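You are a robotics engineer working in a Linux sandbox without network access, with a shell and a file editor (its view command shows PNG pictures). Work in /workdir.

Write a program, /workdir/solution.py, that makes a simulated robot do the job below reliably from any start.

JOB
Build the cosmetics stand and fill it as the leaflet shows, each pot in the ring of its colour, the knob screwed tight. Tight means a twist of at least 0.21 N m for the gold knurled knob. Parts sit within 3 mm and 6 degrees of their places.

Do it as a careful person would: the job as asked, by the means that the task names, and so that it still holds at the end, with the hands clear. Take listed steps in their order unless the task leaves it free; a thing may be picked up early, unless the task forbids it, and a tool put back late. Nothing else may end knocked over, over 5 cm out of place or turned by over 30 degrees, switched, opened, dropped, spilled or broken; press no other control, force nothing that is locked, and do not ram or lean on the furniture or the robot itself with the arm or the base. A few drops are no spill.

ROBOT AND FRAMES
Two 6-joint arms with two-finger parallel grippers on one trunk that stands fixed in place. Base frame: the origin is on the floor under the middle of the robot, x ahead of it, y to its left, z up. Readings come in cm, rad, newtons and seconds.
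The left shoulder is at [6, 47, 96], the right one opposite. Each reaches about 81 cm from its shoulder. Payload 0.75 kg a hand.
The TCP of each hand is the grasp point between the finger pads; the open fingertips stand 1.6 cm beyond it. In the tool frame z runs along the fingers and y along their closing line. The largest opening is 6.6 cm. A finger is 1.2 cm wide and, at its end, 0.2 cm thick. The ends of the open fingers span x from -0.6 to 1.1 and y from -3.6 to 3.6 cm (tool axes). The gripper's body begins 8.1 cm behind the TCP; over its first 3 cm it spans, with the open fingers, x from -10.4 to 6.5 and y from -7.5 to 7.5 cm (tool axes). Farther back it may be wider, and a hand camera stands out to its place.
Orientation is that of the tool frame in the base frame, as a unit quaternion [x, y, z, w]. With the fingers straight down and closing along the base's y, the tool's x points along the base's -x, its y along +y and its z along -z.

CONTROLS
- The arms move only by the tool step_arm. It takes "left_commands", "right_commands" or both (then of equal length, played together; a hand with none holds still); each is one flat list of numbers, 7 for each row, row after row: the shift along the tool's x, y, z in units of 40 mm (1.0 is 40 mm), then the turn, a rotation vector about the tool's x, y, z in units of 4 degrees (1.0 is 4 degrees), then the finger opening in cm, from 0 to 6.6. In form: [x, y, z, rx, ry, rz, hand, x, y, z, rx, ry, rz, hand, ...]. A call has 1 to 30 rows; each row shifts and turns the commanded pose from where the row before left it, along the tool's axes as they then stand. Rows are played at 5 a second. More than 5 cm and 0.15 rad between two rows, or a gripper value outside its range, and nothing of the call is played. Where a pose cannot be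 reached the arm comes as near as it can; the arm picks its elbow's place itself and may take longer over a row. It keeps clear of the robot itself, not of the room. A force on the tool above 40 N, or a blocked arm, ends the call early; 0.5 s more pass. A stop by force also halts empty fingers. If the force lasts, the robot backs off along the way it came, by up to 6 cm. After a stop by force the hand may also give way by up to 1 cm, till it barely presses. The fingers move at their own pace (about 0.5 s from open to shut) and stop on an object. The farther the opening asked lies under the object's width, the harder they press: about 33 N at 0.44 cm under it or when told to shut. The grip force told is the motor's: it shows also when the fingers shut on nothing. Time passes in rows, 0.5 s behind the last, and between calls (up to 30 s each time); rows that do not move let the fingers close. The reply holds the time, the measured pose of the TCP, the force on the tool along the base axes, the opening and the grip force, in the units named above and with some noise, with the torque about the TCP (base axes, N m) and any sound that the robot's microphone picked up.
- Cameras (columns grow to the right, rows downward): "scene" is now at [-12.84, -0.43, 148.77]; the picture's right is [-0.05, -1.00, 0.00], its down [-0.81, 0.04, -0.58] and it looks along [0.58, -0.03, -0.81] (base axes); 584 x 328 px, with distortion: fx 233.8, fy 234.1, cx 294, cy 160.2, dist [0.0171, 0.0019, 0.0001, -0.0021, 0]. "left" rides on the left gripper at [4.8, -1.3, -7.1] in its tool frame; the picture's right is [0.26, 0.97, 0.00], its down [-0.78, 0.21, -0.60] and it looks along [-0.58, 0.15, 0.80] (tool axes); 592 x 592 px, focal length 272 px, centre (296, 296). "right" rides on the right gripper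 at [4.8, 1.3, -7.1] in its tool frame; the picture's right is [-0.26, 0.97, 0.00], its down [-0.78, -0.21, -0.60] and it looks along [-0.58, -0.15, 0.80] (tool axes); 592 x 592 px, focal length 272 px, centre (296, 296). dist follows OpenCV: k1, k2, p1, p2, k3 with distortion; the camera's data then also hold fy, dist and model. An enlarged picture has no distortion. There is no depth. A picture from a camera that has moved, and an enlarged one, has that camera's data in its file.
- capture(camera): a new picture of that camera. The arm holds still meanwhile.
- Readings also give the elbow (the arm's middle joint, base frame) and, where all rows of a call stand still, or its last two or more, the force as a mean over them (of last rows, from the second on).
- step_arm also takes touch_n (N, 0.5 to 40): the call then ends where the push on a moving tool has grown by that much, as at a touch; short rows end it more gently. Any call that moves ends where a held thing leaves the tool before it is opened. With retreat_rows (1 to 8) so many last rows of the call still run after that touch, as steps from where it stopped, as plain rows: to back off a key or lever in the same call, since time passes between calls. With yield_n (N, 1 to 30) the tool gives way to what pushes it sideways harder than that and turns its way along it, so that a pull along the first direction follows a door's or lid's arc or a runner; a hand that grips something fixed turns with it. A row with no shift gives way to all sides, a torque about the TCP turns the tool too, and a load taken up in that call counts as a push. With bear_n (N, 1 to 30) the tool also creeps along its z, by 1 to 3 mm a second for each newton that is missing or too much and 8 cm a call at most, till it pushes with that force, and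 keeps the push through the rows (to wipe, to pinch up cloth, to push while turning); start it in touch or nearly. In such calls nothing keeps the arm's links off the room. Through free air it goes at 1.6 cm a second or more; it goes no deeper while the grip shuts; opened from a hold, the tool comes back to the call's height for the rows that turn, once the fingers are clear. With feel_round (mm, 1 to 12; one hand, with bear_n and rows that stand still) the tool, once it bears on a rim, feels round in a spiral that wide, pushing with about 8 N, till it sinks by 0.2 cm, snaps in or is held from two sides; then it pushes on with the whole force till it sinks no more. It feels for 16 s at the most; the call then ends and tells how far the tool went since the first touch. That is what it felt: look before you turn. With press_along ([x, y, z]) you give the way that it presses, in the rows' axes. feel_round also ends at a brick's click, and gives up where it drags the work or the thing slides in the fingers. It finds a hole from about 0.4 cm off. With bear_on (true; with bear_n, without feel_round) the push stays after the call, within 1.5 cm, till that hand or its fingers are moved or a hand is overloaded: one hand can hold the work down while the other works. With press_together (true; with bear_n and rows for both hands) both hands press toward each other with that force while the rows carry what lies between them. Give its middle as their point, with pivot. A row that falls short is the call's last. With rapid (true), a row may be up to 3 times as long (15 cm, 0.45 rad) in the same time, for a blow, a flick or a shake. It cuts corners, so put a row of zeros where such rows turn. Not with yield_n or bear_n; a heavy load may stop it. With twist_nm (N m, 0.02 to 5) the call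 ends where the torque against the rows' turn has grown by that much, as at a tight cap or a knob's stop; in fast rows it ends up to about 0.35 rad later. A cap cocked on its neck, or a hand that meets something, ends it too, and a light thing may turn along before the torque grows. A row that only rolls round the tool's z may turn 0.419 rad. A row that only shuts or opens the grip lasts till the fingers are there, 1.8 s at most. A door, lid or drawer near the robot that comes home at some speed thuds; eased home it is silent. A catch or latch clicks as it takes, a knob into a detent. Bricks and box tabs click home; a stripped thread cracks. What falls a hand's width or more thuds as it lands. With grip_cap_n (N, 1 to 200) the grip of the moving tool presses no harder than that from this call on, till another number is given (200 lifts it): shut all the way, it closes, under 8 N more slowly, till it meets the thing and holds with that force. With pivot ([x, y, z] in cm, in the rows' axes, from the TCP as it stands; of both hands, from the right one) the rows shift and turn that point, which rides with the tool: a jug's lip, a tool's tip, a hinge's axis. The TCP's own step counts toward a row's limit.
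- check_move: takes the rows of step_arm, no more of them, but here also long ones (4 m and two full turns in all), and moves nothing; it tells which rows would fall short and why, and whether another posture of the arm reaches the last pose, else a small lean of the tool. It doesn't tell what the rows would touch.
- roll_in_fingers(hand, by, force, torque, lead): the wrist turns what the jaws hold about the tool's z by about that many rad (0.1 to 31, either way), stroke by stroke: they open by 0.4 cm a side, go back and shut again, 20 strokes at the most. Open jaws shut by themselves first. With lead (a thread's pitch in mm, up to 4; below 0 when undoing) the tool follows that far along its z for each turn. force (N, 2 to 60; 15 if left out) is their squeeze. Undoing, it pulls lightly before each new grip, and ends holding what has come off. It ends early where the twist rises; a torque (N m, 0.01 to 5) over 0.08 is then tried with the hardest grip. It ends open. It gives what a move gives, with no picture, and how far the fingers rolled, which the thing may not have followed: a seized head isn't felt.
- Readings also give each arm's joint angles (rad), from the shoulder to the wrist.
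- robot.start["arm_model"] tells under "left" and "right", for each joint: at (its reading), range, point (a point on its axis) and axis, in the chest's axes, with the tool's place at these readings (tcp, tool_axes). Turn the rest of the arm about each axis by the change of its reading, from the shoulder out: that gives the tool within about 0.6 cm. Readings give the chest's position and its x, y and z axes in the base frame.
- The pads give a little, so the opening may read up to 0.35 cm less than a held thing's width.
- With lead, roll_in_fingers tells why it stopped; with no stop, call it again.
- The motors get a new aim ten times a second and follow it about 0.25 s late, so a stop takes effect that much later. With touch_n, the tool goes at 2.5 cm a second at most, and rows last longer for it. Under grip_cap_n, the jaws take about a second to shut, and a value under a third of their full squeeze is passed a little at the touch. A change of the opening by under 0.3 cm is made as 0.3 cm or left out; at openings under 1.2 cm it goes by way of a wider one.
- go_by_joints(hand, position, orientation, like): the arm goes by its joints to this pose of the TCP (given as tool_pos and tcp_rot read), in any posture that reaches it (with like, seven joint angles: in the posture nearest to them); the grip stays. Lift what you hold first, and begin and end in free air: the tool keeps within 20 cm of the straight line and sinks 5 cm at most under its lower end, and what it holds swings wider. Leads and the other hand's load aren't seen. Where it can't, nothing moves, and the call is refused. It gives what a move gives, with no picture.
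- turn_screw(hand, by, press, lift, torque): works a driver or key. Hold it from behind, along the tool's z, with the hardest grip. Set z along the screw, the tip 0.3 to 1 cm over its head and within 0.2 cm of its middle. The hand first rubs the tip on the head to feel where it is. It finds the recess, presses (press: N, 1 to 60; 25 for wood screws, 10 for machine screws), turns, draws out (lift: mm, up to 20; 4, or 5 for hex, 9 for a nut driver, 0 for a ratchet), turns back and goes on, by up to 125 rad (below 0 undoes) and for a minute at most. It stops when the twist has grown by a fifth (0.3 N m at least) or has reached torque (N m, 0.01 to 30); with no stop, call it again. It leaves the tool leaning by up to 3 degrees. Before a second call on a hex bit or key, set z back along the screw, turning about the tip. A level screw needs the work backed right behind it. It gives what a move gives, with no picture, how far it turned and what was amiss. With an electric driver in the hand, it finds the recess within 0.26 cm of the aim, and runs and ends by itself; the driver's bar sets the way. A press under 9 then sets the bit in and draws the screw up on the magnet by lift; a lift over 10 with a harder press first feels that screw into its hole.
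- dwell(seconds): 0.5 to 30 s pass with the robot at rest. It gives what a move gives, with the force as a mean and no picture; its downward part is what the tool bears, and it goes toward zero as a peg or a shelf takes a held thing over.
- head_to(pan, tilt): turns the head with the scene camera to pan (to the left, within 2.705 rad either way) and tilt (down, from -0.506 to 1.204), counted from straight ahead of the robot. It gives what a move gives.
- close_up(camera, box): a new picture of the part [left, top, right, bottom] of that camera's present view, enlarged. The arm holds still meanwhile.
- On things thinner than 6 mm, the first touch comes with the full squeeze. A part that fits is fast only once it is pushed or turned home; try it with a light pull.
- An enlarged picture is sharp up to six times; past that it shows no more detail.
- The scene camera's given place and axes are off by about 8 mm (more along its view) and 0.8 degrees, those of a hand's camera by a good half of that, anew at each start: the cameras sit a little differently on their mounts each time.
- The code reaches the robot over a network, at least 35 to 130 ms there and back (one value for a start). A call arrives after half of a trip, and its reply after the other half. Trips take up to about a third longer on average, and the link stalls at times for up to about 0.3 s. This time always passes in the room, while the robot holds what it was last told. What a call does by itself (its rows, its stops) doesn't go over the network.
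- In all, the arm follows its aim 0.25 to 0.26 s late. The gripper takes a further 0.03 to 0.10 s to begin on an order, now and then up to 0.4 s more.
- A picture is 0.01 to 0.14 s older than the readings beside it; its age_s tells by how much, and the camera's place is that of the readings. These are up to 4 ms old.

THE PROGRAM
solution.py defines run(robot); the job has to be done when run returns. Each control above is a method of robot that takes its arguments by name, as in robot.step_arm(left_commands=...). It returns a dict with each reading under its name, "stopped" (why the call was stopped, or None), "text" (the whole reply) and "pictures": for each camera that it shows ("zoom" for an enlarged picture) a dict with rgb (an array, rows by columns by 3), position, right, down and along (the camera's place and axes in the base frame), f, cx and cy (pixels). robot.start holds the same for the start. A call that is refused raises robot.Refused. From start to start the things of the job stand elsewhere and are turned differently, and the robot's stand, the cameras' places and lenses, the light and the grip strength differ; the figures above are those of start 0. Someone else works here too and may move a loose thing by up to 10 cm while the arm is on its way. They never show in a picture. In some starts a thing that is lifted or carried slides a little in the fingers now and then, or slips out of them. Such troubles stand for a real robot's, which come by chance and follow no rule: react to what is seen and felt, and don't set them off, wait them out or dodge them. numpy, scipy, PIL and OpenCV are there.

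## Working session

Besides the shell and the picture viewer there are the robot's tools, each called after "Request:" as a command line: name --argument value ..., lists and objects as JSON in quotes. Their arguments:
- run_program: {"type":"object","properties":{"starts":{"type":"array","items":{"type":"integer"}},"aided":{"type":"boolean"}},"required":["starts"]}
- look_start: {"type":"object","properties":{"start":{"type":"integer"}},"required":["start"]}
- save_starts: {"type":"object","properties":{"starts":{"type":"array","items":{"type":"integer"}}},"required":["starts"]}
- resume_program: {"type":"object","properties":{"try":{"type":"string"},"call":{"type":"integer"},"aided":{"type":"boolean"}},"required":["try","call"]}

Start 0 reads:
time: 0.0
left_tool_pos: [32.76, 13.19, 104.12]
left_tcp_rot: [0.001, 1.0, 0.006, -0.005]
left_wrist_force: [-0.1, -0.9, -0.5]
left_wrist_torque: [-0.04, -0.03, -0.01]
left_gripper_width: 6.6
left_grip_force: 0.0
left_joint angles: [0.901, 0.26, 0.0, 1.29, 0.002, 1.609, 0.897]
left_elbow: [14.41, 36.4, 123.48]
right_tool_pos: [22.89, -78.83, 107.67]
right_tcp_rot: [0.0, 1.0, 0.007, -0.003]
right_wrist_force: [-0.3, 0.3, 0.3]
right_wrist_torque: [-0.01, 0.02, -0.01]
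right_gripper_width: 6.6
right_grip_force: 0.1
right_joint angles: [-1.084, 0.014, 0.0, 1.499, 0.0, 1.642, -1.084]
right_elbow: [8.99, -52.6, 125.89]
chest position: [-0.01, -0.0, 96.0]
chest axes: [[1.0, 0.0, 0.0], [0.0, 1.0, 0.0], [0.0, 0.0, 1.0]]
head pan, tilt: [-0.054, 0.951]
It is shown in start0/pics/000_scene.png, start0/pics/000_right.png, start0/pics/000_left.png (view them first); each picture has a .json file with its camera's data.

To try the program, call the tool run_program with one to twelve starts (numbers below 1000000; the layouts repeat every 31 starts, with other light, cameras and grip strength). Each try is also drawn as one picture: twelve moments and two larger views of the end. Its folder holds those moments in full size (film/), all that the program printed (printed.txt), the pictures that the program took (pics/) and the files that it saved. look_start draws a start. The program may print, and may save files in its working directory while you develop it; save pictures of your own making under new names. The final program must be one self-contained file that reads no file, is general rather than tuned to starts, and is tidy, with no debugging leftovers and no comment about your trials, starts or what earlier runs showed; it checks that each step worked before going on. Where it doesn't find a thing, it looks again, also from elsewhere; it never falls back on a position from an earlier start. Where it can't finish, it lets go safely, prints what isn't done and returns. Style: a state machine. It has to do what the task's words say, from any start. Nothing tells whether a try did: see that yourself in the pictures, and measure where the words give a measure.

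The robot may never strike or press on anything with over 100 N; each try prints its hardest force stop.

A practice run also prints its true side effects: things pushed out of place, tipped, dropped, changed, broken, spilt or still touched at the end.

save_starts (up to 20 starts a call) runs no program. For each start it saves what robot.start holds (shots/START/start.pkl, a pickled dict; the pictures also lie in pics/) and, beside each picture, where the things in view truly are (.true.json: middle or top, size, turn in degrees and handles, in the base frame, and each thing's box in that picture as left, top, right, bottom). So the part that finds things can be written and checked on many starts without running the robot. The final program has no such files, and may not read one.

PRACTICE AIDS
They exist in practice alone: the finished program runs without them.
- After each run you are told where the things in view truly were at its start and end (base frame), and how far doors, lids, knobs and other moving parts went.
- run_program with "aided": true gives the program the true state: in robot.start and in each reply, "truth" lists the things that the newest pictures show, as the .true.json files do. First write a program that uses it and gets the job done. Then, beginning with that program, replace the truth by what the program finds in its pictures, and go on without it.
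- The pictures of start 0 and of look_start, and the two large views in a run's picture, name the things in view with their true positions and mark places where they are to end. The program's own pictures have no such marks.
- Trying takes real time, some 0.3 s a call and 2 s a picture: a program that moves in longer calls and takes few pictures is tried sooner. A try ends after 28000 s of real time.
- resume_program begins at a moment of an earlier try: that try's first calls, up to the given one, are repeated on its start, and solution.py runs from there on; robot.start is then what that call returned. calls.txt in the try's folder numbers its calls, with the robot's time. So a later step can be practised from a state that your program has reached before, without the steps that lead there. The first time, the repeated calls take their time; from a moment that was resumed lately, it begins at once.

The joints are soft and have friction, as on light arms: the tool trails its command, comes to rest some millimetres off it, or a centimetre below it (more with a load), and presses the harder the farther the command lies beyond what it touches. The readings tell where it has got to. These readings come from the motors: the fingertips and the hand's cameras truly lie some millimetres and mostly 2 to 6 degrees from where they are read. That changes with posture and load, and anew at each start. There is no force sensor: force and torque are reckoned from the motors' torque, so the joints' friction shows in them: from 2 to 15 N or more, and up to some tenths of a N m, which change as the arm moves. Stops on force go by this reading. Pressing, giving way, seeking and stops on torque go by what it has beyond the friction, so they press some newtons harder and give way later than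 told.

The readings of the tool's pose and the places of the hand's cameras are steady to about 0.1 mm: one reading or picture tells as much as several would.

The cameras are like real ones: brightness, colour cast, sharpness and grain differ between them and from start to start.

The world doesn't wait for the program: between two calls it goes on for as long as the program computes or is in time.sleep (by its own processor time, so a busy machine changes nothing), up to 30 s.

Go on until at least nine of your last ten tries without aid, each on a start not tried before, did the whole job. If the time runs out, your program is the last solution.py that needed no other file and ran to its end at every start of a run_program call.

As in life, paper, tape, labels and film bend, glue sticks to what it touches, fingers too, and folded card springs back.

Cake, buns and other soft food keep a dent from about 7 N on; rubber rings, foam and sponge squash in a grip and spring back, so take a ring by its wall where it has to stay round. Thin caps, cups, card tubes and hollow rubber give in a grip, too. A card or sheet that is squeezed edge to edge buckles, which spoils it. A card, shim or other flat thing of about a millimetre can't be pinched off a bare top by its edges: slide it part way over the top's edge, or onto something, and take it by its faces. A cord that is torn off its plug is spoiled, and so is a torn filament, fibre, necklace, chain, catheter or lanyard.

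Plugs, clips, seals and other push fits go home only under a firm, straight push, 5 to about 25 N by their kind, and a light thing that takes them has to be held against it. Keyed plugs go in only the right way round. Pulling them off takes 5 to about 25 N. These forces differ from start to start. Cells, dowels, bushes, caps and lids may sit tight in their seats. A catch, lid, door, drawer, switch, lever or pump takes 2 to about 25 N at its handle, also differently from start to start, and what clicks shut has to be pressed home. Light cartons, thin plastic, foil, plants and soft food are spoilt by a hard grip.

```bash
cd /workdir; ls -laR . | head -50; cat start0/pics/*.json; nproc; free -g; python3 -V
```

```text
.:
total 16
drwxr-xr-x  4 agent agent 4096 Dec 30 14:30 .
drwxr-xr-x 22 root  root  4096 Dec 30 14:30 ..
drwxr-xr-x  2 agent agent 4096 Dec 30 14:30 pics
drwxr-xr-x  3 agent agent 4096 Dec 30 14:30 start0

./pics:
total 8
drwxr-xr-x 2 agent agent 4096 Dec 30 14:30 .
drwxr-xr-x 4 agent agent 4096 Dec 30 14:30 ..

./start0:
total 12
drwxr-xr-x 3 agent agent 4096 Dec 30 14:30 .
drwxr-xr-x 4 agent agent 4096 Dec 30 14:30 ..
drwxr-xr-x 2 agent agent 4096 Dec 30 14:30 pics

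./start0/pics:
total 1068
drwxr-xr-x 2 agent agent   4096 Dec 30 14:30 .
drwxr-xr-x 3 agent agent   4096 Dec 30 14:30 ..
-rw-r--r-- 1 agent agent    196 Jan  1  1970 000_left.json
-rw-r--r-- 1 agent agent 400882 Jan  1  1970 000_left.png
-rw-r--r-- 1 agent agent    195 Jan  1  1970 000_right.json
-rw-r--r-- 1 agent agent 352242 Jan  1  1970 000_right.png
-rw-r--r-- 1 agent agent    276 Jan  1  1970 000_scene.json
-rw-r--r-- 1 agent agent 316817 Jan  1  1970 000_scene.png
{"position": [28.06, 11.82, 111.29], "right": [-0.2537, 0.9672, 0.0152], "down": [0.7838, 0.1964, 0.5891], "along": [0.5668, 0.1614, -0.8079], "f": 271.9, "cx": 296.0, "cy": 296.0, "age_s": 0.033}{"position": [18.1, -77.67, 114.8], "right": [0.2575, 0.9662, 0.0109], "down": [0.7797, -0.2144, 0.5883], "along": [0.5707, -0.143, -0.8086], "f": 271.9, "cx": 296.0, "cy": 296.0, "age_s": 0.044}{"position": [-12.84, -0.43, 148.77], "right": [-0.0544, -0.9985, 0.0], "down": [-0.8127, 0.0443, -0.5809], "along": [0.5801, -0.0316, -0.8139], "f": 233.8, "cx": 294.0, "cy": 160.2, "fy": 234.1, "dist": [0.0171, 0.0019, 0.0001, -0.0021, 0], "model": "radial", "age_s": 0.037}2
               total        used        free      shared  buff/cache   available
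Mem:               3           0           3           0           0           3
Swap:              0           0           0
Python 3.13.15
```

View /workdir/start0/pics/000_scene.png

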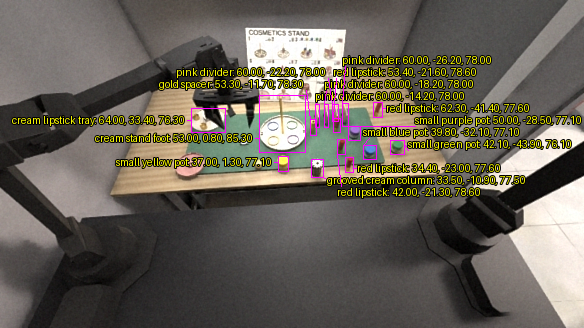

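View /workdir/start0/pics/000_right.png

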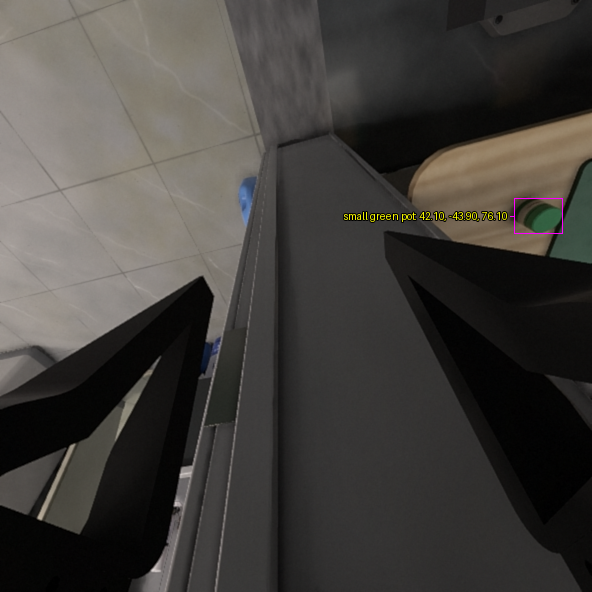

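View /workdir/start0/pics/000_left.png

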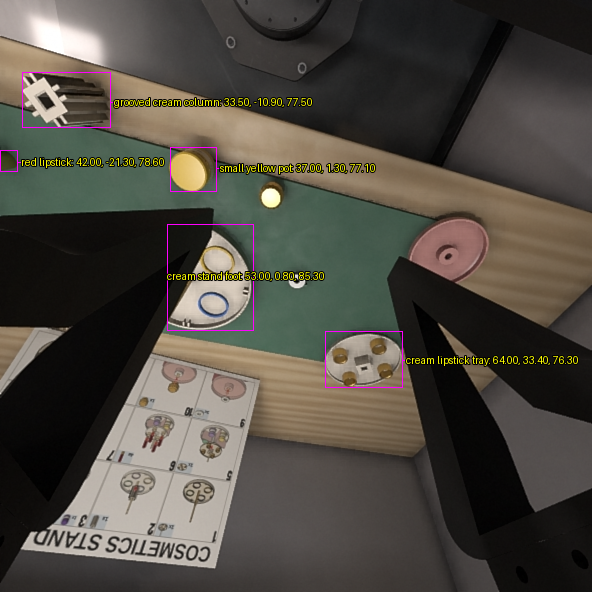

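Request:
save_starts --starts '[0,1,2,3,4,5,6,7,8,9,10,11,12,13,14,15,16,17,18,19]'

```text
shots/0: start.pkl, pics/000_scene.true.json, pics/000_right.true.json, pics/000_left.true.json
shots/1: start.pkl, pics/000_scene.true.json, pics/000_right.true.json, pics/000_left.true.json
shots/2: start.pkl, pics/000_scene.true.json, pics/000_right.true.json, pics/000_left.true.json
shots/3: start.pkl, pics/000_scene.true.json, pics/000_right.true.json, pics/000_left.true.json
shots/4: start.pkl, pics/000_scene.true.json, pics/000_right.true.json, pics/000_left.true.json
shots/5: start.pkl, pics/000_scene.true.json, pics/000_right.true.json, pics/000_left.true.json
shots/6: start.pkl, pics/000_scene.true.json, pics/000_right.true.json, pics/000_left.true.json
shots/7: start.pkl, pics/000_scene.true.json, pics/000_right.true.json, pics/000_left.true.json
shots/8: start.pkl, pics/000_scene.true.json, pics/000_right.true.json, pics/000_left.true.json
shots/9: start.pkl, pics/000_scene.true.json, pics/000_right.true.json, pics/000_left.true.json
shots/10: start.pkl, pics/000_scene.true.json, pics/000_right.true.json, pics/000_left.true.json
shots/11: start.pkl, pics/000_scene.true.json, pics/000_right.true.json, pics/000_left.true.json
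shots/12: start.pkl, pics/000_scene.true.json, pics/000_right.true.json, pics/000_left.true.json
shots/13: start.pkl, pics/000_scene.true.json, pics/000_right.true.json, pics/000_left.true.json
shots/14: start.pkl, pics/000_scene.true.json, pics/000_right.true.json, pics/000_left.true.json
shots/15: start.pkl, pics/000_scene.true.json, pics/000_right.true.json, pics/000_left.true.json
shots/16: start.pkl, pics/000_scene.true.json, pics/000_right.true.json, pics/000_left.true.json
shots/17: start.pkl, pics/000_scene.true.json, pics/000_right.true.json, pics/000_left.true.json
shots/18: start.pkl, pics/000_scene.true.json, pics/000_right.true.json, pics/000_left.true.json
shots/19: start.pkl, pics/000_scene.true.json, pics/000_right.true.json, pics/000_left.true.json
```

```bash
cd /workdir; ls -R shots | head -30; cat shots/0/pics/*scene*.true.json; python3 -c "
import pickle
s=pickle.load(open('shots/0/start.pkl','rb'))
for k,v in s.items():
    if k!='pictures': print(k,':',v)
for k,v in s['pictures'].items():
    print(k,{a:(b if a!='rgb' else b.shape) for a,b in v.items()})
"
```

```text
shots:
0
1
10
11
12
13
14
15
16
17
18
19
2
3
4
5
6
7
8
9

shots/0:
pics
start.pkl

shots/0/pics:
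000_left.json
000_left.png
000_left.true.json
{"time_s": 0.0, "things": [{"name": "cream stand foot", "centre": [53.0, 0.8, 85.3], "size": [19.1, 19.1, 20.6], "yaw": -90.0, "tilt": 0, "foot_top_z": [75.0, 95.6], "box": [259, 95, 305, 152]}, {"name": "grooved cream column", "centre": [33.5, -10.9, 77.5], "size": [4.0, 4.0, 7.0], "yaw": -56.0, "tilt": 0, "foot_top_z": [74.0, 81.0], "box": [311, 159, 323, 177]}, {"name": "small green pot", "centre": [42.1, -43.9, 76.1], "size": [4.0, 4.0, 4.2], "yaw": -174.0, "tilt": 0, "foot_top_z": [74.0, 78.2], "box": [390, 140, 404, 154]}, {"name": "pink divider", "centre": [60.0, -14.2, 78.0], "size": [7.6, 0.4, 6.0], "yaw": 0.0, "tilt": 0, "foot_top_z": [75.0, 81.0], "box": [315, 104, 319, 127]}, {"name": "red lipstick", "centre": [34.4, -23.0, 77.6], "size": [2.0, 2.0, 7.2], "yaw": -51.0, "tilt": 0, "foot_top_z": [74.0, 81.2], "box": [345, 157, 353, 172]}, {"name": "small blue pot", "centre": [39.8, -32.1, 77.1], "size": [4.0, 4.0, 4.2], "yaw": -166.0, "tilt": 0, "foot_top_z": [75.0, 79.2], "box": [363, 145, 376, 159]}, {"name": "pink divider", "centre": [60.0, -18.2, 78.0], "size": [7.6, 0.4, 6.0], "yaw": 0.0, "tilt": 0, "foot_top_z": [75.0, 81.0], "box": [324, 104, 328, 127]}, {"name": "red lipstick", "centre": [53.4, -21.6, 78.6], "size": [2.0, 2.0, 7.2], "yaw": 158.0, "tilt": 0, "foot_top_z": [75.0, 82.2], "box": [333, 118, 340, 132]}, {"name": "small yellow pot", "centre": [37.0, 1.3, 77.1], "size": [4.0, 4.0, 4.2], "yaw": 24.0, "tilt": 0, "foot_top_z": [75.0, 79.2], "box": [278, 156, 288, 171]}, {"name": "pink divider", "centre": [60.0, -22.2, 78.0], "size": [7.6, 0.4, 6.0], "yaw": 0.0, "tilt": 0, "foot_top_z": [75.0, 81.0], "box": [332, 104, 338, 121]}, {"name": "red lipstick", "centre": [62.3, -41.4, 77.6], "size": [2.0, 2.0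, 7.2], "yaw": 100.0, "tilt": 0, "foot_top_z": [74.0, 81.2], "box": [373, 102, 382, 117]}, {"name": "small purple pot", "centre": [50.0, -28.5, 77.1], "size": [4.0, 4.0, 4.2], "yaw": -101.0, "tilt": 0, "foot_top_z": [75.0, 79.2], "box": [348, 126, 360, 140]}, {"name": "pink divider", "centre": [60.0, -26.2, 78.0], "size": [7.6, 0.4, 6.0], "yaw": 0.0, "tilt": 0, "foot_top_z": [75.0, 81.0], "box": [342, 103, 348, 126]}, {"name": "red lipstick", "centre": [42.0, -21.3, 78.6], "size": [2.0, 2.0, 7.2], "yaw": -35.0, "tilt": 0, "foot_top_z": [75.0, 82.2], "box": [337, 139, 345, 154]}, {"name": "cream lipstick tray", "centre": [64.0, 33.4, 76.3], "size": [14.4, 14.4, 2.6], "yaw": 35.0, "tilt": 0, "foot_top_z": [75.0, 77.6], "box": [191, 108, 225, 132]}, {"name": "gold spacer", "centre": [53.3, -11.7, 78.3], "size": [2.2, 2.1, 6.6], "yaw": -80.0, "tilt": 0, "foot_top_z": [75.0, 81.6], "box": [310, 119, 316, 135]}]}stopped : None
text : time: 0.0
left_tool_pos: [32.76, 13.19, 104.12]
left_tcp_rot: [0.001, 1.0, 0.006, -0.005]
left_wrist_force: [-0.1, -0.9, -0.5]
left_wrist_torque: [-0.04, -0.03, -0.01]
left_gripper_width: 6.6
left_grip_force: 0.0
left_joint angles: [0.901, 0.26, 0.0, 1.29, 0.002, 1.609, 0.897]
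left_elbow: [14.41, 36.4, 123.48]
right_tool_pos: [22.89, -78.83, 107.67]
right_tcp_rot: [0.0, 1.0, 0.007, -0.003]
right_wrist_force: [-0.3, 0.3, 0.3]
right_wrist_torque: [-0.01, 0.02, -0.01]
right_gripper_width: 6.6
right_grip_force: 0.1
right_joint angles: [-1.084, 0.014, 0.0, 1.499, 0.0, 1.642, -1.084]
right_elbow: [8.99, -52.6, 125.89]
chest position: [-0.01, -0.0, 96.0]
chest axes: [[1.0, 0.0, 0.0], [0.0, 1.0, 0.0], [0.0, 0.0, 1.0]]
head pan, tilt: [-0.054, 0.951]
time : 0.0
left_tool_pos : [32.76, 13.19, 104.12]
left_tcp_rot : [0.001, 1.0, 0.006, -0.005]
left_wrist_force : [-0.1, -0.9, -0.5]
left_wrist_torque : [-0.04, -0.03, -0.01]
left_gripper_width : 6.6
left_grip_force : 0.0
left_joint angles : [0.901, 0.26, 0.0, 1.29, 0.002, 1.609, 0.897]
left_elbow : [14.41, 36.4, 123.48]
right_tool_pos : [22.89, -78.83, 107.67]
right_tcp_rot : [0.0, 1.0, 0.007, -0.003]
right_wrist_force : [-0.3, 0.3, 0.3]
right_wrist_torque : [-0.01, 0.02, -0.01]
right_gripper_width : 6.6
right_grip_force : 0.1
right_joint angles : [-1.084, 0.014, 0.0, 1.499, 0.0, 1.642, -1.084]
right_elbow : [8.99, -52.6, 125.89]
chest position : [-0.01, -0.0, 96.0]
chest axes : [[1.0, 0.0, 0.0], [0.0, 1.0, 0.0], [0.0, 0.0, 1.0]]
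head pan, tilt : [-0.054, 0.951]
arm_model : {'left': {'at': [0.90059, 0.26005, 0.0, 1.29032, 0.00175, 1.6085, 0.8978], 'range': [[-3.05433, 3.05433], [-1.81514, 1.22173], [0.0, 0.0], [0.03491, 3.10669], [-3.05433, 3.05433], [-1.8326, 2.19911], [-3.05433, 3.05433]], 'point': [[6.0, 47.0, -4.8], [6.0, 47.0, 0.0], [6.0, 47.0, 0.0], [14.37, 36.45, 27.46], [26.79, 20.78, 27.87], [33.0, 12.94, 28.08], [32.87, 13.07, 17.6]], 'axis': [[0.0, 0.0, -1.0], [0.7837, 0.6212, 0.0], [0.0, 0.0, 0.0], [0.7837, 0.6212, 0.0], [-0.6211, 0.7835, -0.0205], [0.7837, 0.6212, -0.0018], [0.012, -0.0124, 0.9999]], 'slides': [False, False, False, False, False, False, False], 'tcp': [32.76, 13.19, 8.11], 'tool_axes': [[-0.9999, 0.0019, 0.0113], [0.002, 0.9999, 0.0123], [-0.0112, 0.0124, -0.9999]]}, 'right': {'at': [-1.08333, 0.01414, 0.0, 1.49906, 0.00017, 1.64323, -1.08333], 'range': [[-3.05433, 3.05433], [-1.81514, 1.22173], [0.0, 0.0], [0.03491, 3.10669], [-3.05433, 3.05433], [-1.8326, 2.19911], [-3.05433, 3.05433]], 'point': [[6.0, -47.0, -4.81], [6.0, -47.0, 0.0], [6.0, -47.0, 0.0], [8.99, -52.64, 29.91], [18.34, -70.28, 31.06], [23.02, -79.1, 31.64], [22.95, -78.96, 21.17]], 'axis': [[0.0, 0.0, 1.0], [0.8835, 0.4684, 0.0], [0.0, 0.0, 0.0], [0.8835, 0.4684, 0.0], [0.4676, -0.882, 0.0575], [0.8835, 0.4684, 0.0002], [-0.0067, 0.0132, -0.9999]], 'slides': [False, False, False, False, False, False, False], 'tcp': [22.89, -78.84, 11.67], 'tool_axes': [[-1.0, 0.0007, 0.006], [0.0008, 0.9999, 0.0132], [-0.0059, 0.0132, -0.9999]]}}
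scene {'position': array([-12.84,  -0.43, 148.77]), 'right': array([-0.0544, -0.9985,  0.    ]), 'down': array([-0.8127,  0.0443, -0.5809]), 'along': array([ 0.5801, -0.0316, -0.8139]), 'f': 233.8, 'cx': 294.0, 'cy': 160.2, 'fy': 234.1, 'dist': array([ 0.0171,  0.0019,  0.0001, -0.0021,  0.    ]), 'model': 'radial', 'age_s': 0.037, 'rgb': (328, 584, 3)}
right {'position': array([ 18.1 , -77.67, 114.8 ]), 'right': array([0.2575, 0.9662, 0.0109]), 'down': array([ 0.7797, -0.2144,  0.5883]), 'along': array([ 0.5707, -0.143 , -0.8086]), 'f': 271.9, 'cx': 296.0, 'cy': 296.0, 'age_s': 0.044, 'rgb': (592, 592, 3)}
left {'position': array([ 28.06,  11.82, 111.29]), 'right': array([-0.2537,  0.9672,  0.0152]), 'down': array([0.7838, 0.1964, 0.5891]), 'along': array([ 0.5668,  0.1614, -0.8079]), 'f': 271.9, 'cx': 296.0, 'cy': 296.0, 'age_s': 0.033, 'rgb': (592, 592, 3)}
```

```bash
cd /workdir; cat > solution.py <<'E'
import numpy as np
from PIL import Image
def run(robot):
    r=robot.close_up(camera="scene", box=[240,22,350,102])
    print({k:(v if k!='rgb' else v.shape) for k,v in r['pictures']['zoom'].items()})
    print(r['text'])
    r=robot.close_up(camera="scene", box=[240,22,300,66])
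    r=robot.close_up(camera="scene", box=[290,22,350,66])
    r=robot.close_up(camera="scene", box=[240,58,300,102])
    r=robot.close_up(camera="scene", box=[290,58,350,102])
    r=robot.close_up(camera="left", box=[0,320,270,590])
    r=robot.close_up(camera="scene", box=[160,90,290,185])
    r=robot.close_up(camera="scene", box=[290,90,420,185])
    r=robot.close_up(camera="left", box=[0,50,120,170])
    r=robot.close_up(camera="left", box=[310,300,420,410])
    r=robot.close_up(camera="left", box=[390,200,500,310])
    r=robot.close_up(camera="left", box=[230,180,340,290])
    r=robot.close_up(camera="left", box=[160,220,280,340])
    print(r.get('truth'))
    print(dir(robot))
E
python3 - <<'E'
import json
for s in range(20):
    d={}
    for c in ['scene','left','right']:
        for t in json.load(open(f'/workdir/shots/{s}/pics/000_{c}.true.json'))['things']:
            d[(t['name'],tuple(t['centre']))]=t
    print('---',s)
    if s<6:
      for k in sorted(d): t=d[k]; print('  ',t['name'],t['centre'],t['size'],t['yaw'],t['tilt'],t['foot_top_z'], {a:b for a,b in t.items() if a not in ('name','centre','size','yaw','tilt','foot_top_z','box')})
E
```

```text
--- 0
   cream lipstick tray [64.0, 33.4, 76.3] [14.4, 14.4, 2.6] 35.0 0 [75.0, 77.6] {}
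   cream stand foot [53.0, 0.8, 85.3] [19.1, 19.1, 20.6] -90.0 0 [75.0, 95.6] {}
   gold spacer [53.3, -11.7, 78.3] [2.2, 2.1, 6.6] -80.0 0 [75.0, 81.6] {}
   grooved cream column [33.5, -10.9, 77.5] [4.0, 4.0, 7.0] -56.0 0 [74.0, 81.0] {}
   pink divider [60.0, -26.2, 78.0] [7.6, 0.4, 6.0] 0.0 0 [75.0, 81.0] {}
   pink divider [60.0, -22.2, 78.0] [7.6, 0.4, 6.0] 0.0 0 [75.0, 81.0] {}
   pink divider [60.0, -18.2, 78.0] [7.6, 0.4, 6.0] 0.0 0 [75.0, 81.0] {}
   pink divider [60.0, -14.2, 78.0] [7.6, 0.4, 6.0] 0.0 0 [75.0, 81.0] {}
   red lipstick [34.4, -23.0, 77.6] [2.0, 2.0, 7.2] -51.0 0 [74.0, 81.2] {}
   red lipstick [42.0, -21.3, 78.6] [2.0, 2.0, 7.2] -35.0 0 [75.0, 82.2] {}
   red lipstick [53.4, -21.6, 78.6] [2.0, 2.0, 7.2] 158.0 0 [75.0, 82.2] {}
   red lipstick [62.3, -41.4, 77.6] [2.0, 2.0, 7.2] 100.0 0 [74.0, 81.2] {}
   small blue pot [39.8, -32.1, 77.1] [4.0, 4.0, 4.2] -166.0 0 [75.0, 79.2] {}
   small green pot [42.1, -43.9, 76.1] [4.0, 4.0, 4.2] -174.0 0 [74.0, 78.2] {}
   small purple pot [50.0, -28.5, 77.1] [4.0, 4.0, 4.2] -101.0 0 [75.0, 79.2] {}
   small yellow pot [37.0, 1.3, 77.1] [4.0, 4.0, 4.2] 24.0 0 [75.0, 79.2] {}
--- 1
   cream lipstick tray [60.3, 46.8, 76.3] [14.4, 14.4, 2.6] 23.0 0 [75.0, 77.6] {}
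   cream stand foot [49.5, 9.1, 85.3] [19.1, 19.1, 20.6] -91.0 0 [75.0, 95.6] {}
   gold spacer [46.7, 38.0, 78.3] [2.2, 2.1, 6.6] -116.0 0 [75.0, 81.6] {}
   grooved cream column [34.2, 5.2, 78.5] [4.0, 4.0, 7.0] 78.0 0 [75.0, 82.0] {}
   pink divider [55.0, -16.2, 78.0] [7.6, 0.4, 6.0] 0.0 0 [75.0, 81.0] {}
   pink divider [55.0, -12.2, 78.0] [7.6, 0.4, 6.0] 0.0 0 [75.0, 81.0] {}
   pink divider [55.0, -8.2, 78.0] [7.6, 0.4, 6.0] 0.0 0 [75.0, 81.0] {}
   pink divider [55.0, -4.2, 78.0] [7.6, 0.4, 6.0] 0.0 0 [75.0, 81.0] {}
   red lipstick [28.9, -10.4, 77.6] [2.0, 2.0, 7.2] 83.0 0 [74.0, 81.2] {}
   red lipstick [29.7, -15.4, 77.6] [2.0, 2.0, 7.2] 15.0 0 [74.0, 81.2] {}
   red lipstick [45.2, -10.1, 78.6] [2.0, 2.0, 7.2] -163.0 0 [75.0, 82.2] {}
   red lipstick [60.2, -27.2, 78.6] [2.0, 2.0, 7.2] -37.0 0 [75.0, 82.2] {}
   small blue pot [35.8, -31.7, 76.1] [4.0, 4.0, 4.2] -104.0 0 [74.0, 78.2] {}
   small green pot [55.3, -34.0, 76.1] [4.0, 4.0, 4.2] 126.0 0 [74.0, 78.2] {}
   small purple pot [45.2, -32.2, 76.1] [4.0, 4.0, 4.2] -124.0 0 [74.0, 78.2] {}
   small yellow pot [27.3, 13.4, 76.1] [4.0, 4.0, 4.2] 42.0 0 [74.0, 78.2] {}
--- 2
   cream lipstick tray [56.9, 41.3, 76.3] [14.4, 14.4, 2.6] 105.0 0 [75.0, 77.6] {}
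   cream stand foot [51.2, 2.1, 85.3] [19.1, 19.1, 20.6] 2.0 0 [75.0, 95.6] {}
   gold spacer [40.0, 18.2, 78.3] [2.2, 2.1, 6.6] 146.0 0 [75.0, 81.6] {}
   grooved cream column [27.5, 29.4, 77.5] [4.0, 4.0, 7.0] 82.0 0 [74.0, 81.0] {}
   pink divider [55.0, -21.2, 78.0] [7.6, 0.4, 6.0] 0.0 0 [75.0, 81.0] {}
   pink divider [55.0, -17.2, 78.0] [7.6, 0.4, 6.0] 0.0 0 [75.0, 81.0] {}
   pink divider [55.0, -13.2, 78.0] [7.6, 0.4, 6.0] 0.0 0 [75.0, 81.0] {}
   pink divider [55.0, -9.2, 78.0] [7.6, 0.4, 6.0] 0.0 0 [75.0, 81.0] {}
   red lipstick [35.0, -24.4, 78.6] [2.0, 2.0, 7.2] 148.0 0 [75.0, 82.2] {}
   red lipstick [43.7, -40.6, 77.6] [2.0, 2.0, 7.2] 52.0 0 [74.0, 81.2] {}
   red lipstick [54.3, -37.2, 75.0] [2.0, 2.0, 7.2] 178.0 90 [73.8, 76.2] {}
   red lipstick [59.1, -31.0, 78.6] [2.0, 2.0, 7.2] -153.0 0 [75.0, 82.2] {}
   small blue pot [43.0, -28.9, 77.1] [4.0, 4.0, 4.2] -54.0 0 [75.0, 79.2] {}
   small green pot [26.3, -29.6, 76.0] [4.0, 4.0, 4.2] -93.0 90 [73.3, 78.7] {}
   small purple pot [44.9, -22.0, 77.1] [4.0, 4.0, 4.2] -55.0 0 [75.0, 79.2] {}
   small yellow pot [28.9, -1.5, 76.6] [4.0, 4.0, 4.2] -176.0 17 [73.9, 79.2] {}
--- 3
   cream lipstick tray [48.8, 41.3, 76.3] [14.4, 14.4, 2.6] -67.0 0 [75.0, 77.6] {}
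   cream stand foot [38.0, 5.8, 85.3] [19.1, 19.1, 20.6] -90.0 0 [75.0, 95.6] {}
   gold spacer [40.2, 19.6, 78.3] [2.2, 2.1, 6.6] -124.0 0 [75.0, 81.6] {}
   grooved cream column [23.8, 4.8, 78.5] [4.0, 4.0, 7.0] 49.0 0 [75.0, 82.0] {}
   pink divider [45.0, -21.2, 78.0] [7.6, 0.4, 6.0] 0.0 0 [75.0, 81.0] {}
   pink divider [45.0, -17.2, 78.0] [7.6, 0.4, 6.0] 0.0 0 [75.0, 81.0] {}
   pink divider [45.0, -13.2, 78.0] [7.6, 0.4, 6.0] 0.0 0 [75.0, 81.0] {}
   pink divider [45.0, -9.2, 78.0] [7.6, 0.4, 6.0] 0.0 0 [75.0, 81.0] {}
   red lipstick [27.5, -37.1, 77.6] [2.0, 2.0, 7.2] 8.0 0 [74.0, 81.2] {}
   red lipstick [33.0, -38.1, 77.6] [2.0, 2.0, 7.2] 129.0 0 [74.0, 81.2] {}
   red lipstick [34.1, -20.6, 78.6] [2.0, 2.0, 7.2] 32.0 0 [75.0, 82.2] {}
   red lipstick [49.8, -39.7, 77.6] [2.0, 2.0, 7.2] -65.0 0 [74.0, 81.2] {}
   small blue pot [39.6, -37.2, 76.1] [4.0, 4.0, 4.2] -156.0 0 [74.0, 78.2] {}
   small green pot [47.8, -28.8, 77.1] [4.0, 4.0, 4.2] -162.0 0 [75.0, 79.2] {}
   small purple pot [22.4, -19.6, 77.1] [4.0, 4.0, 4.2] -135.0 0 [75.0, 79.2] {}
   small yellow pot [51.5, 5.3, 77.1] [4.0, 4.0, 4.2] 155.0 0 [75.0, 79.2] {}
--- 4
   cream lipstick tray [54.7, 39.9, 76.3] [14.4, 14.4, 2.6] 115.0 0 [75.0, 77.6] {}
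   cream stand foot [48.0, 5.8, 85.3] [19.1, 19.1, 20.6] -90.0 0 [75.0, 95.6] {}
   gold spacer [29.7, 10.5, 77.3] [2.2, 2.1, 6.6] 167.0 0 [74.0, 80.6] {}
   grooved cream column [56.9, 25.5, 78.5] [4.0, 4.0, 7.0] 42.0 0 [75.0, 82.0] {}
   pink divider [55.0, -21.2, 78.0] [7.6, 0.4, 6.0] 0.0 0 [75.0, 81.0] {}
   pink divider [55.0, -17.2, 78.0] [7.6, 0.4, 6.0] 0.0 0 [75.0, 81.0] {}
   pink divider [55.0, -13.2, 78.0] [7.6, 0.4, 6.0] 0.0 0 [75.0, 81.0] {}
   pink divider [55.0, -9.2, 78.0] [7.6, 0.4, 6.0] 0.0 0 [75.0, 81.0] {}
   red lipstick [27.4, -27.9, 75.0] [2.0, 2.0, 7.2] -90.0 90 [73.6, 76.4] {}
   red lipstick [49.1, -36.4, 77.6] [2.0, 2.0, 7.2] -16.0 0 [74.0, 81.2] {}
   red lipstick [51.8, -31.7, 78.6] [2.0, 2.0, 7.2] 171.0 0 [75.0, 82.2] {}
   red lipstick [58.8, -30.1, 78.6] [2.0, 2.0, 7.2] -18.0 0 [75.0, 82.2] {}
   small blue pot [32.1, -34.9, 76.6] [4.0, 4.0, 4.2] -149.0 20 [73.7, 79.6] {}
   small green pot [42.2, -38.3, 76.1] [4.0, 4.0, 4.2] -105.0 0 [74.0, 78.2] {}
   small purple pot [57.4, -37.3, 76.1] [4.0, 4.0, 4.2] -94.0 0 [74.0, 78.2] {}
   small yellow pot [45.9, -9.3, 77.1] [4.0, 4.0, 4.2] 84.0 0 [75.0, 79.2] {}
--- 5
   cream lipstick tray [59.3, 33.9, 76.3] [14.4, 14.4, 2.6] -144.0 0 [75.0, 77.6] {}
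   cream stand foot [47.4, 0.7, 85.3] [19.1, 19.1, 20.6] -178.0 0 [75.0, 95.6] {}
   gold spacer [31.8, 12.2, 77.3] [2.2, 2.1, 6.6] 160.0 0 [74.0, 80.6] {}
   grooved cream column [42.8, -13.4, 78.5] [4.0, 4.0, 7.0] -172.0 0 [75.0, 82.0] {}
   pink divider [60.0, -26.2, 78.0] [7.6, 0.4, 6.0] 0.0 0 [75.0, 81.0] {}
   pink divider [60.0, -22.2, 78.0] [7.6, 0.4, 6.0] 0.0 0 [75.0, 81.0] {}
   pink divider [60.0, -18.2, 78.0] [7.6, 0.4, 6.0] 0.0 0 [75.0, 81.0] {}
   pink divider [60.0, -14.2, 78.0] [7.6, 0.4, 6.0] 0.0 0 [75.0, 81.0] {}
   red lipstick [36.9, -28.8, 78.6] [2.0, 2.0, 7.2] 58.0 0 [75.0, 82.2] {}
   red lipstick [43.5, -23.9, 78.6] [2.0, 2.0, 7.2] -121.0 0 [75.0, 82.2] {}
   red lipstick [49.2, -29.1, 78.6] [2.0, 2.0, 7.2] 142.0 0 [75.0, 82.2] {}
   red lipstick [62.5, -34.1, 78.6] [2.0, 2.0, 7.2] -90.0 0 [75.0, 82.2] {}
   small blue pot [34.0, -36.4, 76.6] [4.0, 4.0, 4.2] 25.0 18 [73.8, 79.4] {}
   small green pot [49.6, -42.1, 76.1] [4.0, 4.0, 4.2] 147.0 0 [74.0, 78.2] {}
   small purple pot [37.7, -20.1, 77.1] [4.0, 4.0, 4.2] 132.0 0 [75.0, 79.2] {}
   small yellow pot [33.6, 5.1, 76.1] [4.0, 4.0, 4.2] 119.0 0 [74.0, 78.2] {}
--- 6
--- 7
--- 8
--- 9
--- 10
--- 11
--- 12
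--- 13
--- 14
--- 15
--- 16
--- 17
--- 18
--- 19
```

Request:
run_program --starts '[0]' --aided true

```text
start 0: the program ran to its end; ended at 2 s after 13 calls; force stops 0; side effects: none; picture: runs/002_start0/film.png
truly, at the start (base frame, cm): cream stand foot middle [53.0, 0.8, 85.3], turned -90.0 degrees; grooved cream column middle [33.5, -10.9, 77.5], turned -56.0 degrees; small green pot middle [42.1, -43.9, 76.1], turned -174.0 degrees; pink divider middle [60.0, -14.2, 78.0], turned 0.0 degrees; red lipstick middle [34.4, -23.0, 77.6], turned -51.0 degrees; small blue pot middle [39.8, -32.1, 77.1], turned -166.0 degrees; pink divider middle [60.0, -18.2, 78.0], turned 0.0 degrees; red lipstick middle [53.4, -21.6, 78.6], turned 158.0 degrees; small yellow pot middle [37.0, 1.3, 77.1], turned 24.0 degrees; pink divider middle [60.0, -22.2, 78.0], turned 0.0 degrees; red lipstick middle [62.3, -41.4, 77.6], turned 100.0 degrees; small purple pot middle [50.0, -28.5, 77.1], turned -101.0 degrees; pink divider middle [60.0, -26.2, 78.0], turned 0.0 degrees; red lipstick middle [42.0, -21.3, 78.6], turned -35.0 degrees; cream lipstick tray middle [64.0, 33.4, 76.3], turned 35.0 degrees; gold spacer middle [53.3, -11.7, 78.3], turned -80.0 degrees
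truly, at the end (base frame, cm): cream stand foot middle [53.0, 0.8, 85.3], turned -90.0 degrees; grooved cream column middle [33.5, -10.9, 77.5], turned -56.0 degrees; small green pot middle [42.1, -43.9, 76.1], turned -174.0 degrees; pink divider middle [60.0, -14.2, 78.0], turned 0.0 degrees; red lipstick middle [34.4, -23.0, 77.6], turned -51.0 degrees; small blue pot middle [39.8, -32.1, 77.1], turned -166.0 degrees; pink divider middle [60.0, -18.2, 78.0], turned 0.0 degrees; red lipstick middle [53.4, -21.6, 78.6], turned 158.0 degrees; small yellow pot middle [37.0, 1.3, 77.1], turned 24.0 degrees; pink divider middle [60.0, -22.2, 78.0], turned 0.0 degrees; red lipstick middle [62.3, -41.4, 77.6], turned 100.0 degrees; small purple pot middle [50.0, -28.5, 77.1], turned -101.0 degrees; pink divider middle [60.0, -26.2, 78.0], turned 0.0 degrees; red lipstick middle [42.0, -21.3, 78.6], turned -35.0 degrees; cream lipstick tray middle [64.0, 33.4, 76.3], turned 35.0 degrees; gold spacer middle [53.3, -11.7, 78.3], turned -80.0 degrees
'name': 'grooved cream column', 'centre': [33.5, -10.9, 77.5], 'size': [4.0, 4.0, 7.0], 'yaw': -56.0, 'tilt': 0, 'foot_top_z': [74.0, 81.0]}, {'name': 'small green pot', 'centre': [42.1, -43.9, 76.1], 'size': [4.0, 4.0, 4.2], 'yaw': -174.0, 'tilt': 0, 'foot_top_z': [74.0, 78.2]}, {'name': 'pink divider', 'centre': [60.0, -14.2, 78.0], 'size': [7.6, 0.4, 6.0], 'yaw': 0.0, 'tilt': 0, 'foot_top_z': [75.0, 81.0]}, {'name': 'red lipstick', 'centre': [34.4, -23.0, 77.6], 'size': [2.0, 2.0, 7.2], 'yaw': -51.0, 'tilt': 0, 'foot_top_z': [74.0, 81.2]}, {'name': 'small blue pot', 'centre': [39.8, -32.1, 77.1], 'size': [4.0, 4.0, 4.2], 'yaw': -166.0, 'tilt': 0, 'foot_top_z': [75.0, 79.2]}, {'name': 'pink divider', 'centre': [60.0, -18.2, 78.0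], 'size': [7.6, 0.4, 6.0], 'yaw': 0.0, 'tilt': 0, 'foot_top_z': [75.0, 81.0]}, {'name': 'red lipstick', 'centre': [53.4, -21.6, 78.6], 'size': [2.0, 2.0, 7.2], 'yaw': 158.0, 'tilt': 0, 'foot_top_z': [75.0, 82.2]}, {'name': 'small yellow pot', 'centre': [37.0, 1.3, 77.1], 'size': [4.0, 4.0, 4.2], 'yaw': 24.0, 'tilt': 0, 'foot_top_z': [75.0, 79.2]}, {'name': 'pink divider', 'centre': [60.0, -22.2, 78.0], 'size': [7.6, 0.4, 6.0], 'yaw': 0.0, 'tilt': 0, 'foot_top_z': [75.0, 81.0]}, {'name': 'red lipstick', 'centre': [62.3, -41.4, 77.6], 'size': [2.0, 2.0, 7.2], 'yaw': 100.0, 'tilt': 0, 'foot_top_z': [74.0, 81.2]}, {'name': 'small purple pot', 'centre': [50.0, -28.5, 77.1], 'size': [4.0, 4.0, 4.2], 'yaw': -101.0, 'tilt': 0, 'foot_top_z': [75.0, 79.2]}, {'name': 'pink divider', 'centre': [60.0, -26.2, 78.0], 'size': [7.6, 0.4, 6.0], 'yaw': 0.0, 'tilt': 0, 'foot_top_z': [75.0, 81.0]}, {'name': 'red lipstick', 'centre': [42.0, -21.3, 78.6], 'size': [2.0, 2.0, 7.2], 'yaw': -35.0, 'tilt': 0, 'foot_top_z': [75.0, 82.2]}, {'name': 'cream lipstick tray', 'centre': [64.0, 33.4, 76.3], 'size': [14.4, 14.4, 2.6], 'yaw': 35.0, 'tilt': 0, 'foot_top_z': [75.0, 77.6]}, {'name': 'gold spacer', 'centre': [53.3, -11.7, 78.3], 'size': [2.2, 2.1, 6.6], 'yaw': -80.0, 'tilt': 0, 'foot_top_z': [75.0, 81.6]}]
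['Refused', '__class__', '__delattr__', '__dict__', '__dir__', '__doc__', '__eq__', '__firstlineno__', '__format__', '__ge__', '__getattr__', '__getattribute__', '__getstate__', '__gt__', '__hash__', '__init__', '__init_subclass__', '__le__', '__lt__', '__module__', '__ne__', '__new__', '__reduce__', '__reduce_ex__', '__repr__', '__setattr__', '__sizeof__', '__static_attributes__', '__str__', '__subclasshook__', '__weakref__', '_answer', '_n', 'start']
```

```bash
cd /workdir; ls -R runs/002_start0; head -c 1800 runs/002_start0/printed.txt; cat runs/002_start0/calls.txt
```

```text
runs/002_start0:
calls.txt
film
film.png
pics
printed.txt
solution.py

runs/002_start0/film:
00_0s.png
01_0s.png
02_0s.png
03_0s.png
04_0s.png
05_0s.png
06_2s.png
07_2s.png
08_2s.png
09_2s.png
10_2s.png
11_2s.png

runs/002_start0/pics:
000_left.json
000_left.png
000_right.json
000_right.png
000_scene.json
000_scene.png
001_zoom.json
001_zoom.png
002_zoom.json
002_zoom.png
003_zoom.json
003_zoom.png
004_zoom.json
004_zoom.png
005_zoom.json
005_zoom.png
006_zoom.json
006_zoom.png
007_zoom.json
007_zoom.png
008_zoom.json
008_zoom.png
009_zoom.json
009_zoom.png
010_zoom.json
010_zoom.png
011_zoom.json
011_zoom.png
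012_zoom.json
012_zoom.png
013_zoom.json
013_zoom.png
{'position': array([-12.84,  -0.43, 148.77]), 'right': array([-0.0544, -0.9985,  0.    ]), 'down': array([-0.8127,  0.0443, -0.5809]), 'along': array([ 0.5801, -0.0316, -0.8139]), 'f': 965.7, 'cx': 287.3, 'cy': 566.5, 'age_s': 0.027, 'rgb': (327, 584, 3)}
4.13 times; it has an f, cx and cy of its own
[{'name': 'cream stand foot', 'centre': [53.0, 0.8, 85.3], 'size': [19.1, 19.1, 20.6], 'yaw': -90.0, 'tilt': 0, 'foot_top_z': [75.0, 95.6]}, {'name': 'grooved cream column', 'centre': [33.5, -10.9, 77.5], 'size': [4.0, 4.0, 7.0], 'yaw': -56.0, 'tilt': 0, 'foot_top_z': [74.0, 81.0]}, {'name': 'small green pot', 'centre': [42.1, -43.9, 76.1], 'size': [4.0, 4.0, 4.2], 'yaw': -174.0, 'tilt': 0, 'foot_top_z': [74.0, 78.2]}, {'name': 'pink divider', 'centre': [60.0, -14.2, 78.0], 'size': [7.6, 0.4, 6.0], 'yaw': 0.0, 'tilt': 0, 'foot_top_z': [75.0, 81.0]}, {'name': 'red lipstick', 'centre': [34.4, -23.0, 77.6], 'size': [2.0, 2.0, 7.2], 'yaw': -51.0, 'tilt': 0, 'foot_top_z': [74.0, 81.2]}, {'name': 'small blue pot', 'centre': [39.8, -32.1, 77.1], 'size': [4.0, 4.0, 4.2], 'yaw': -166.0, 'tilt': 0, 'foot_top_z': [75.0, 79.2]}, {'name': 'pink divider', 'centre': [60.0, -18.2, 78.0], 'size': [7.6, 0.4, 6.0], 'yaw': 0.0, 'tilt': 0, 'foot_top_z': [75.0, 81.0]}, {'name': 'red lipstick', 'centre': [53.4, -21.6, 78.6], 'size': [2.0, 2.0, 7.2], 'yaw': 158.0, 'tilt': 0, 'foot_top_z': [75.0, 82.2]}, {'name': 'small yellow pot', 'centre': [37.0, 1.3, 77.1], 'size': [4.0, 4.0, 4.2], 'yaw': 24.0, 'tilt': 0, 'foot_top_z': [75.0, 79.2]}, {'name': 'pink divider', 'centre': [60.0, -22.2, 78.0], 'size': [7.6, 0.4, 6.0], 'yaw': 0.0, 'tilt': 0, 'foot_top_z': [75.0, 81.0]}, {'name': 'red lipstick', 'centre': [62.3, -41.4, 77.6], 'size': [2.0, 2.0, 7.2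], 'yaw': 100.0, 'tilt': 0, 'foot_top_z': [74.0, 81.2]1 0.1 s close_up
2 0.2 s close_up
3 0.4 s close_up
4 0.5 s close_up
5 0.6 s close_up
6 0.8 s close_up
7 0.9 s close_up
8 1.0 s close_up
9 1.2 s close_up
10 1.3 s close_up
11 1.4 s close_up
12 1.6 s close_up
13 1.7 s close_up
```

View /workdir/runs/002_start0/film.png

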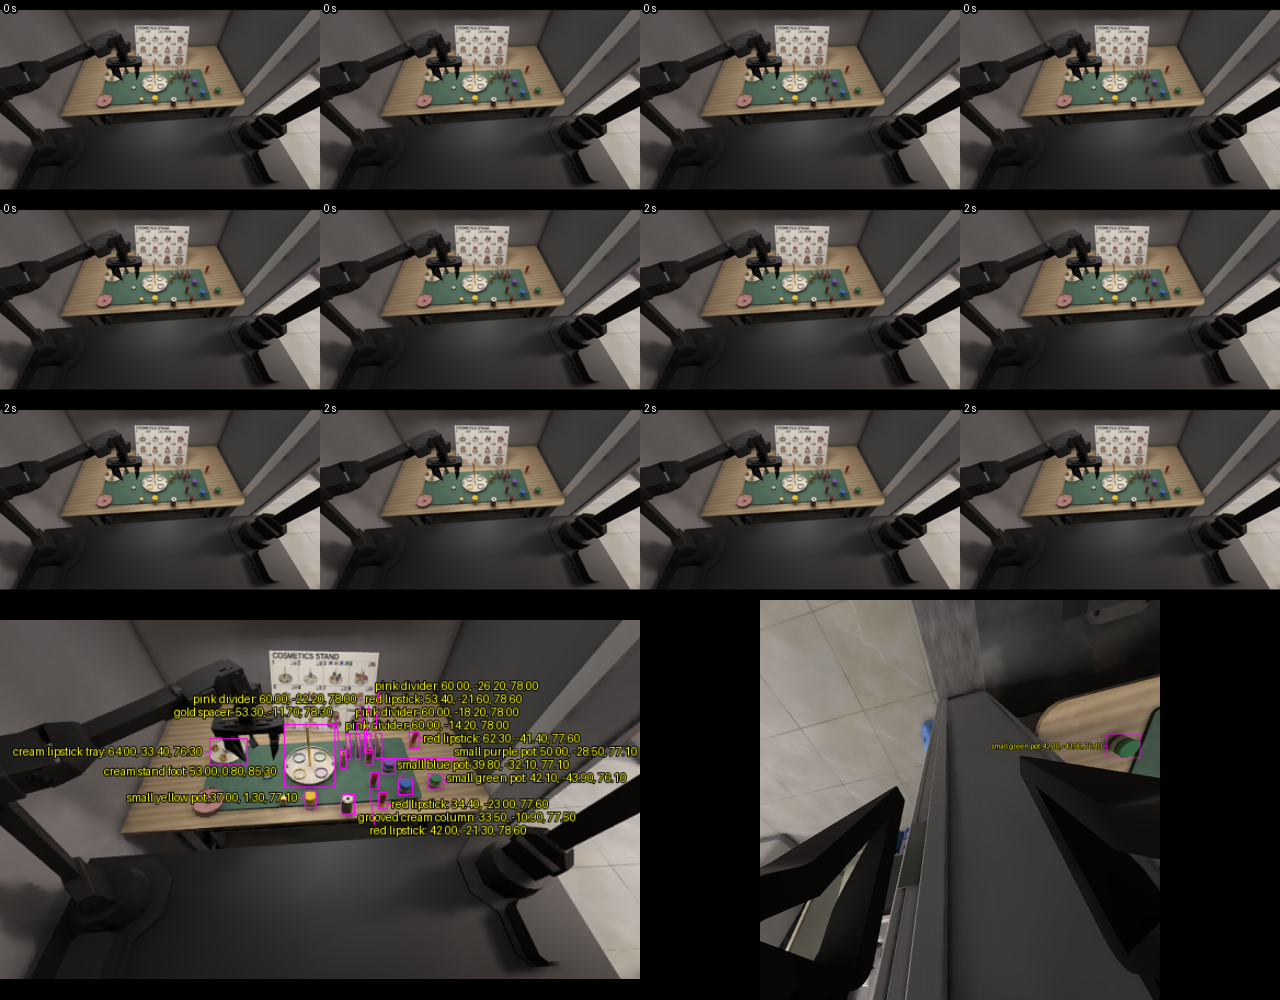

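```bash
cd /workdir; mkdir -p v; cat > mont.py <<'E'
import sys
from PIL import Image, ImageDraw
def mont(files,out,cols=2,scale=1.0,rot=False,label=True):
    ims=[Image.open(f).convert('RGB') for f in files]
    if rot: ims=[i.rotate(180) for i in ims]
    w=int(max(i.width for i in ims)*scale); h=int(max(i.height for i in ims)*scale)
    rows=(len(ims)+cols-1)//cols
    M=Image.new('RGB',(w*cols,h*rows))
    for k,i in enumerate(ims):
        i=i.resize((int(i.width*scale),int(i.height*scale)),Image.LANCZOS)
        if label: ImageDraw.Draw(i).text((3,3),files[k].split('/')[-1],fill=(255,255,0))
        M.paste(i,((k%cols)*w,(k//cols)*h))
    M.save(out)
if __name__=='__main__':
    mont(sys.argv[4:],sys.argv[1],int(sys.argv[2]),float(sys.argv[3]))
E
P=runs/002_start0/pics; python3 mont.py v/a.png 2 1.4 $P/002_zoom.png $P/003_zoom.png $P/004_zoom.png $P/005_zoom.png; python3 mont.py v/b.png 2 1.4 $P/007_zoom.png $P/008_zoom.png $P/001_zoom.png;  python3 mont.py v/c.png 3 0.9 $P/006_zoom.png $P/009_zoom.png $P/01[0-3]_zoom.png
```

```text
(no output)
```

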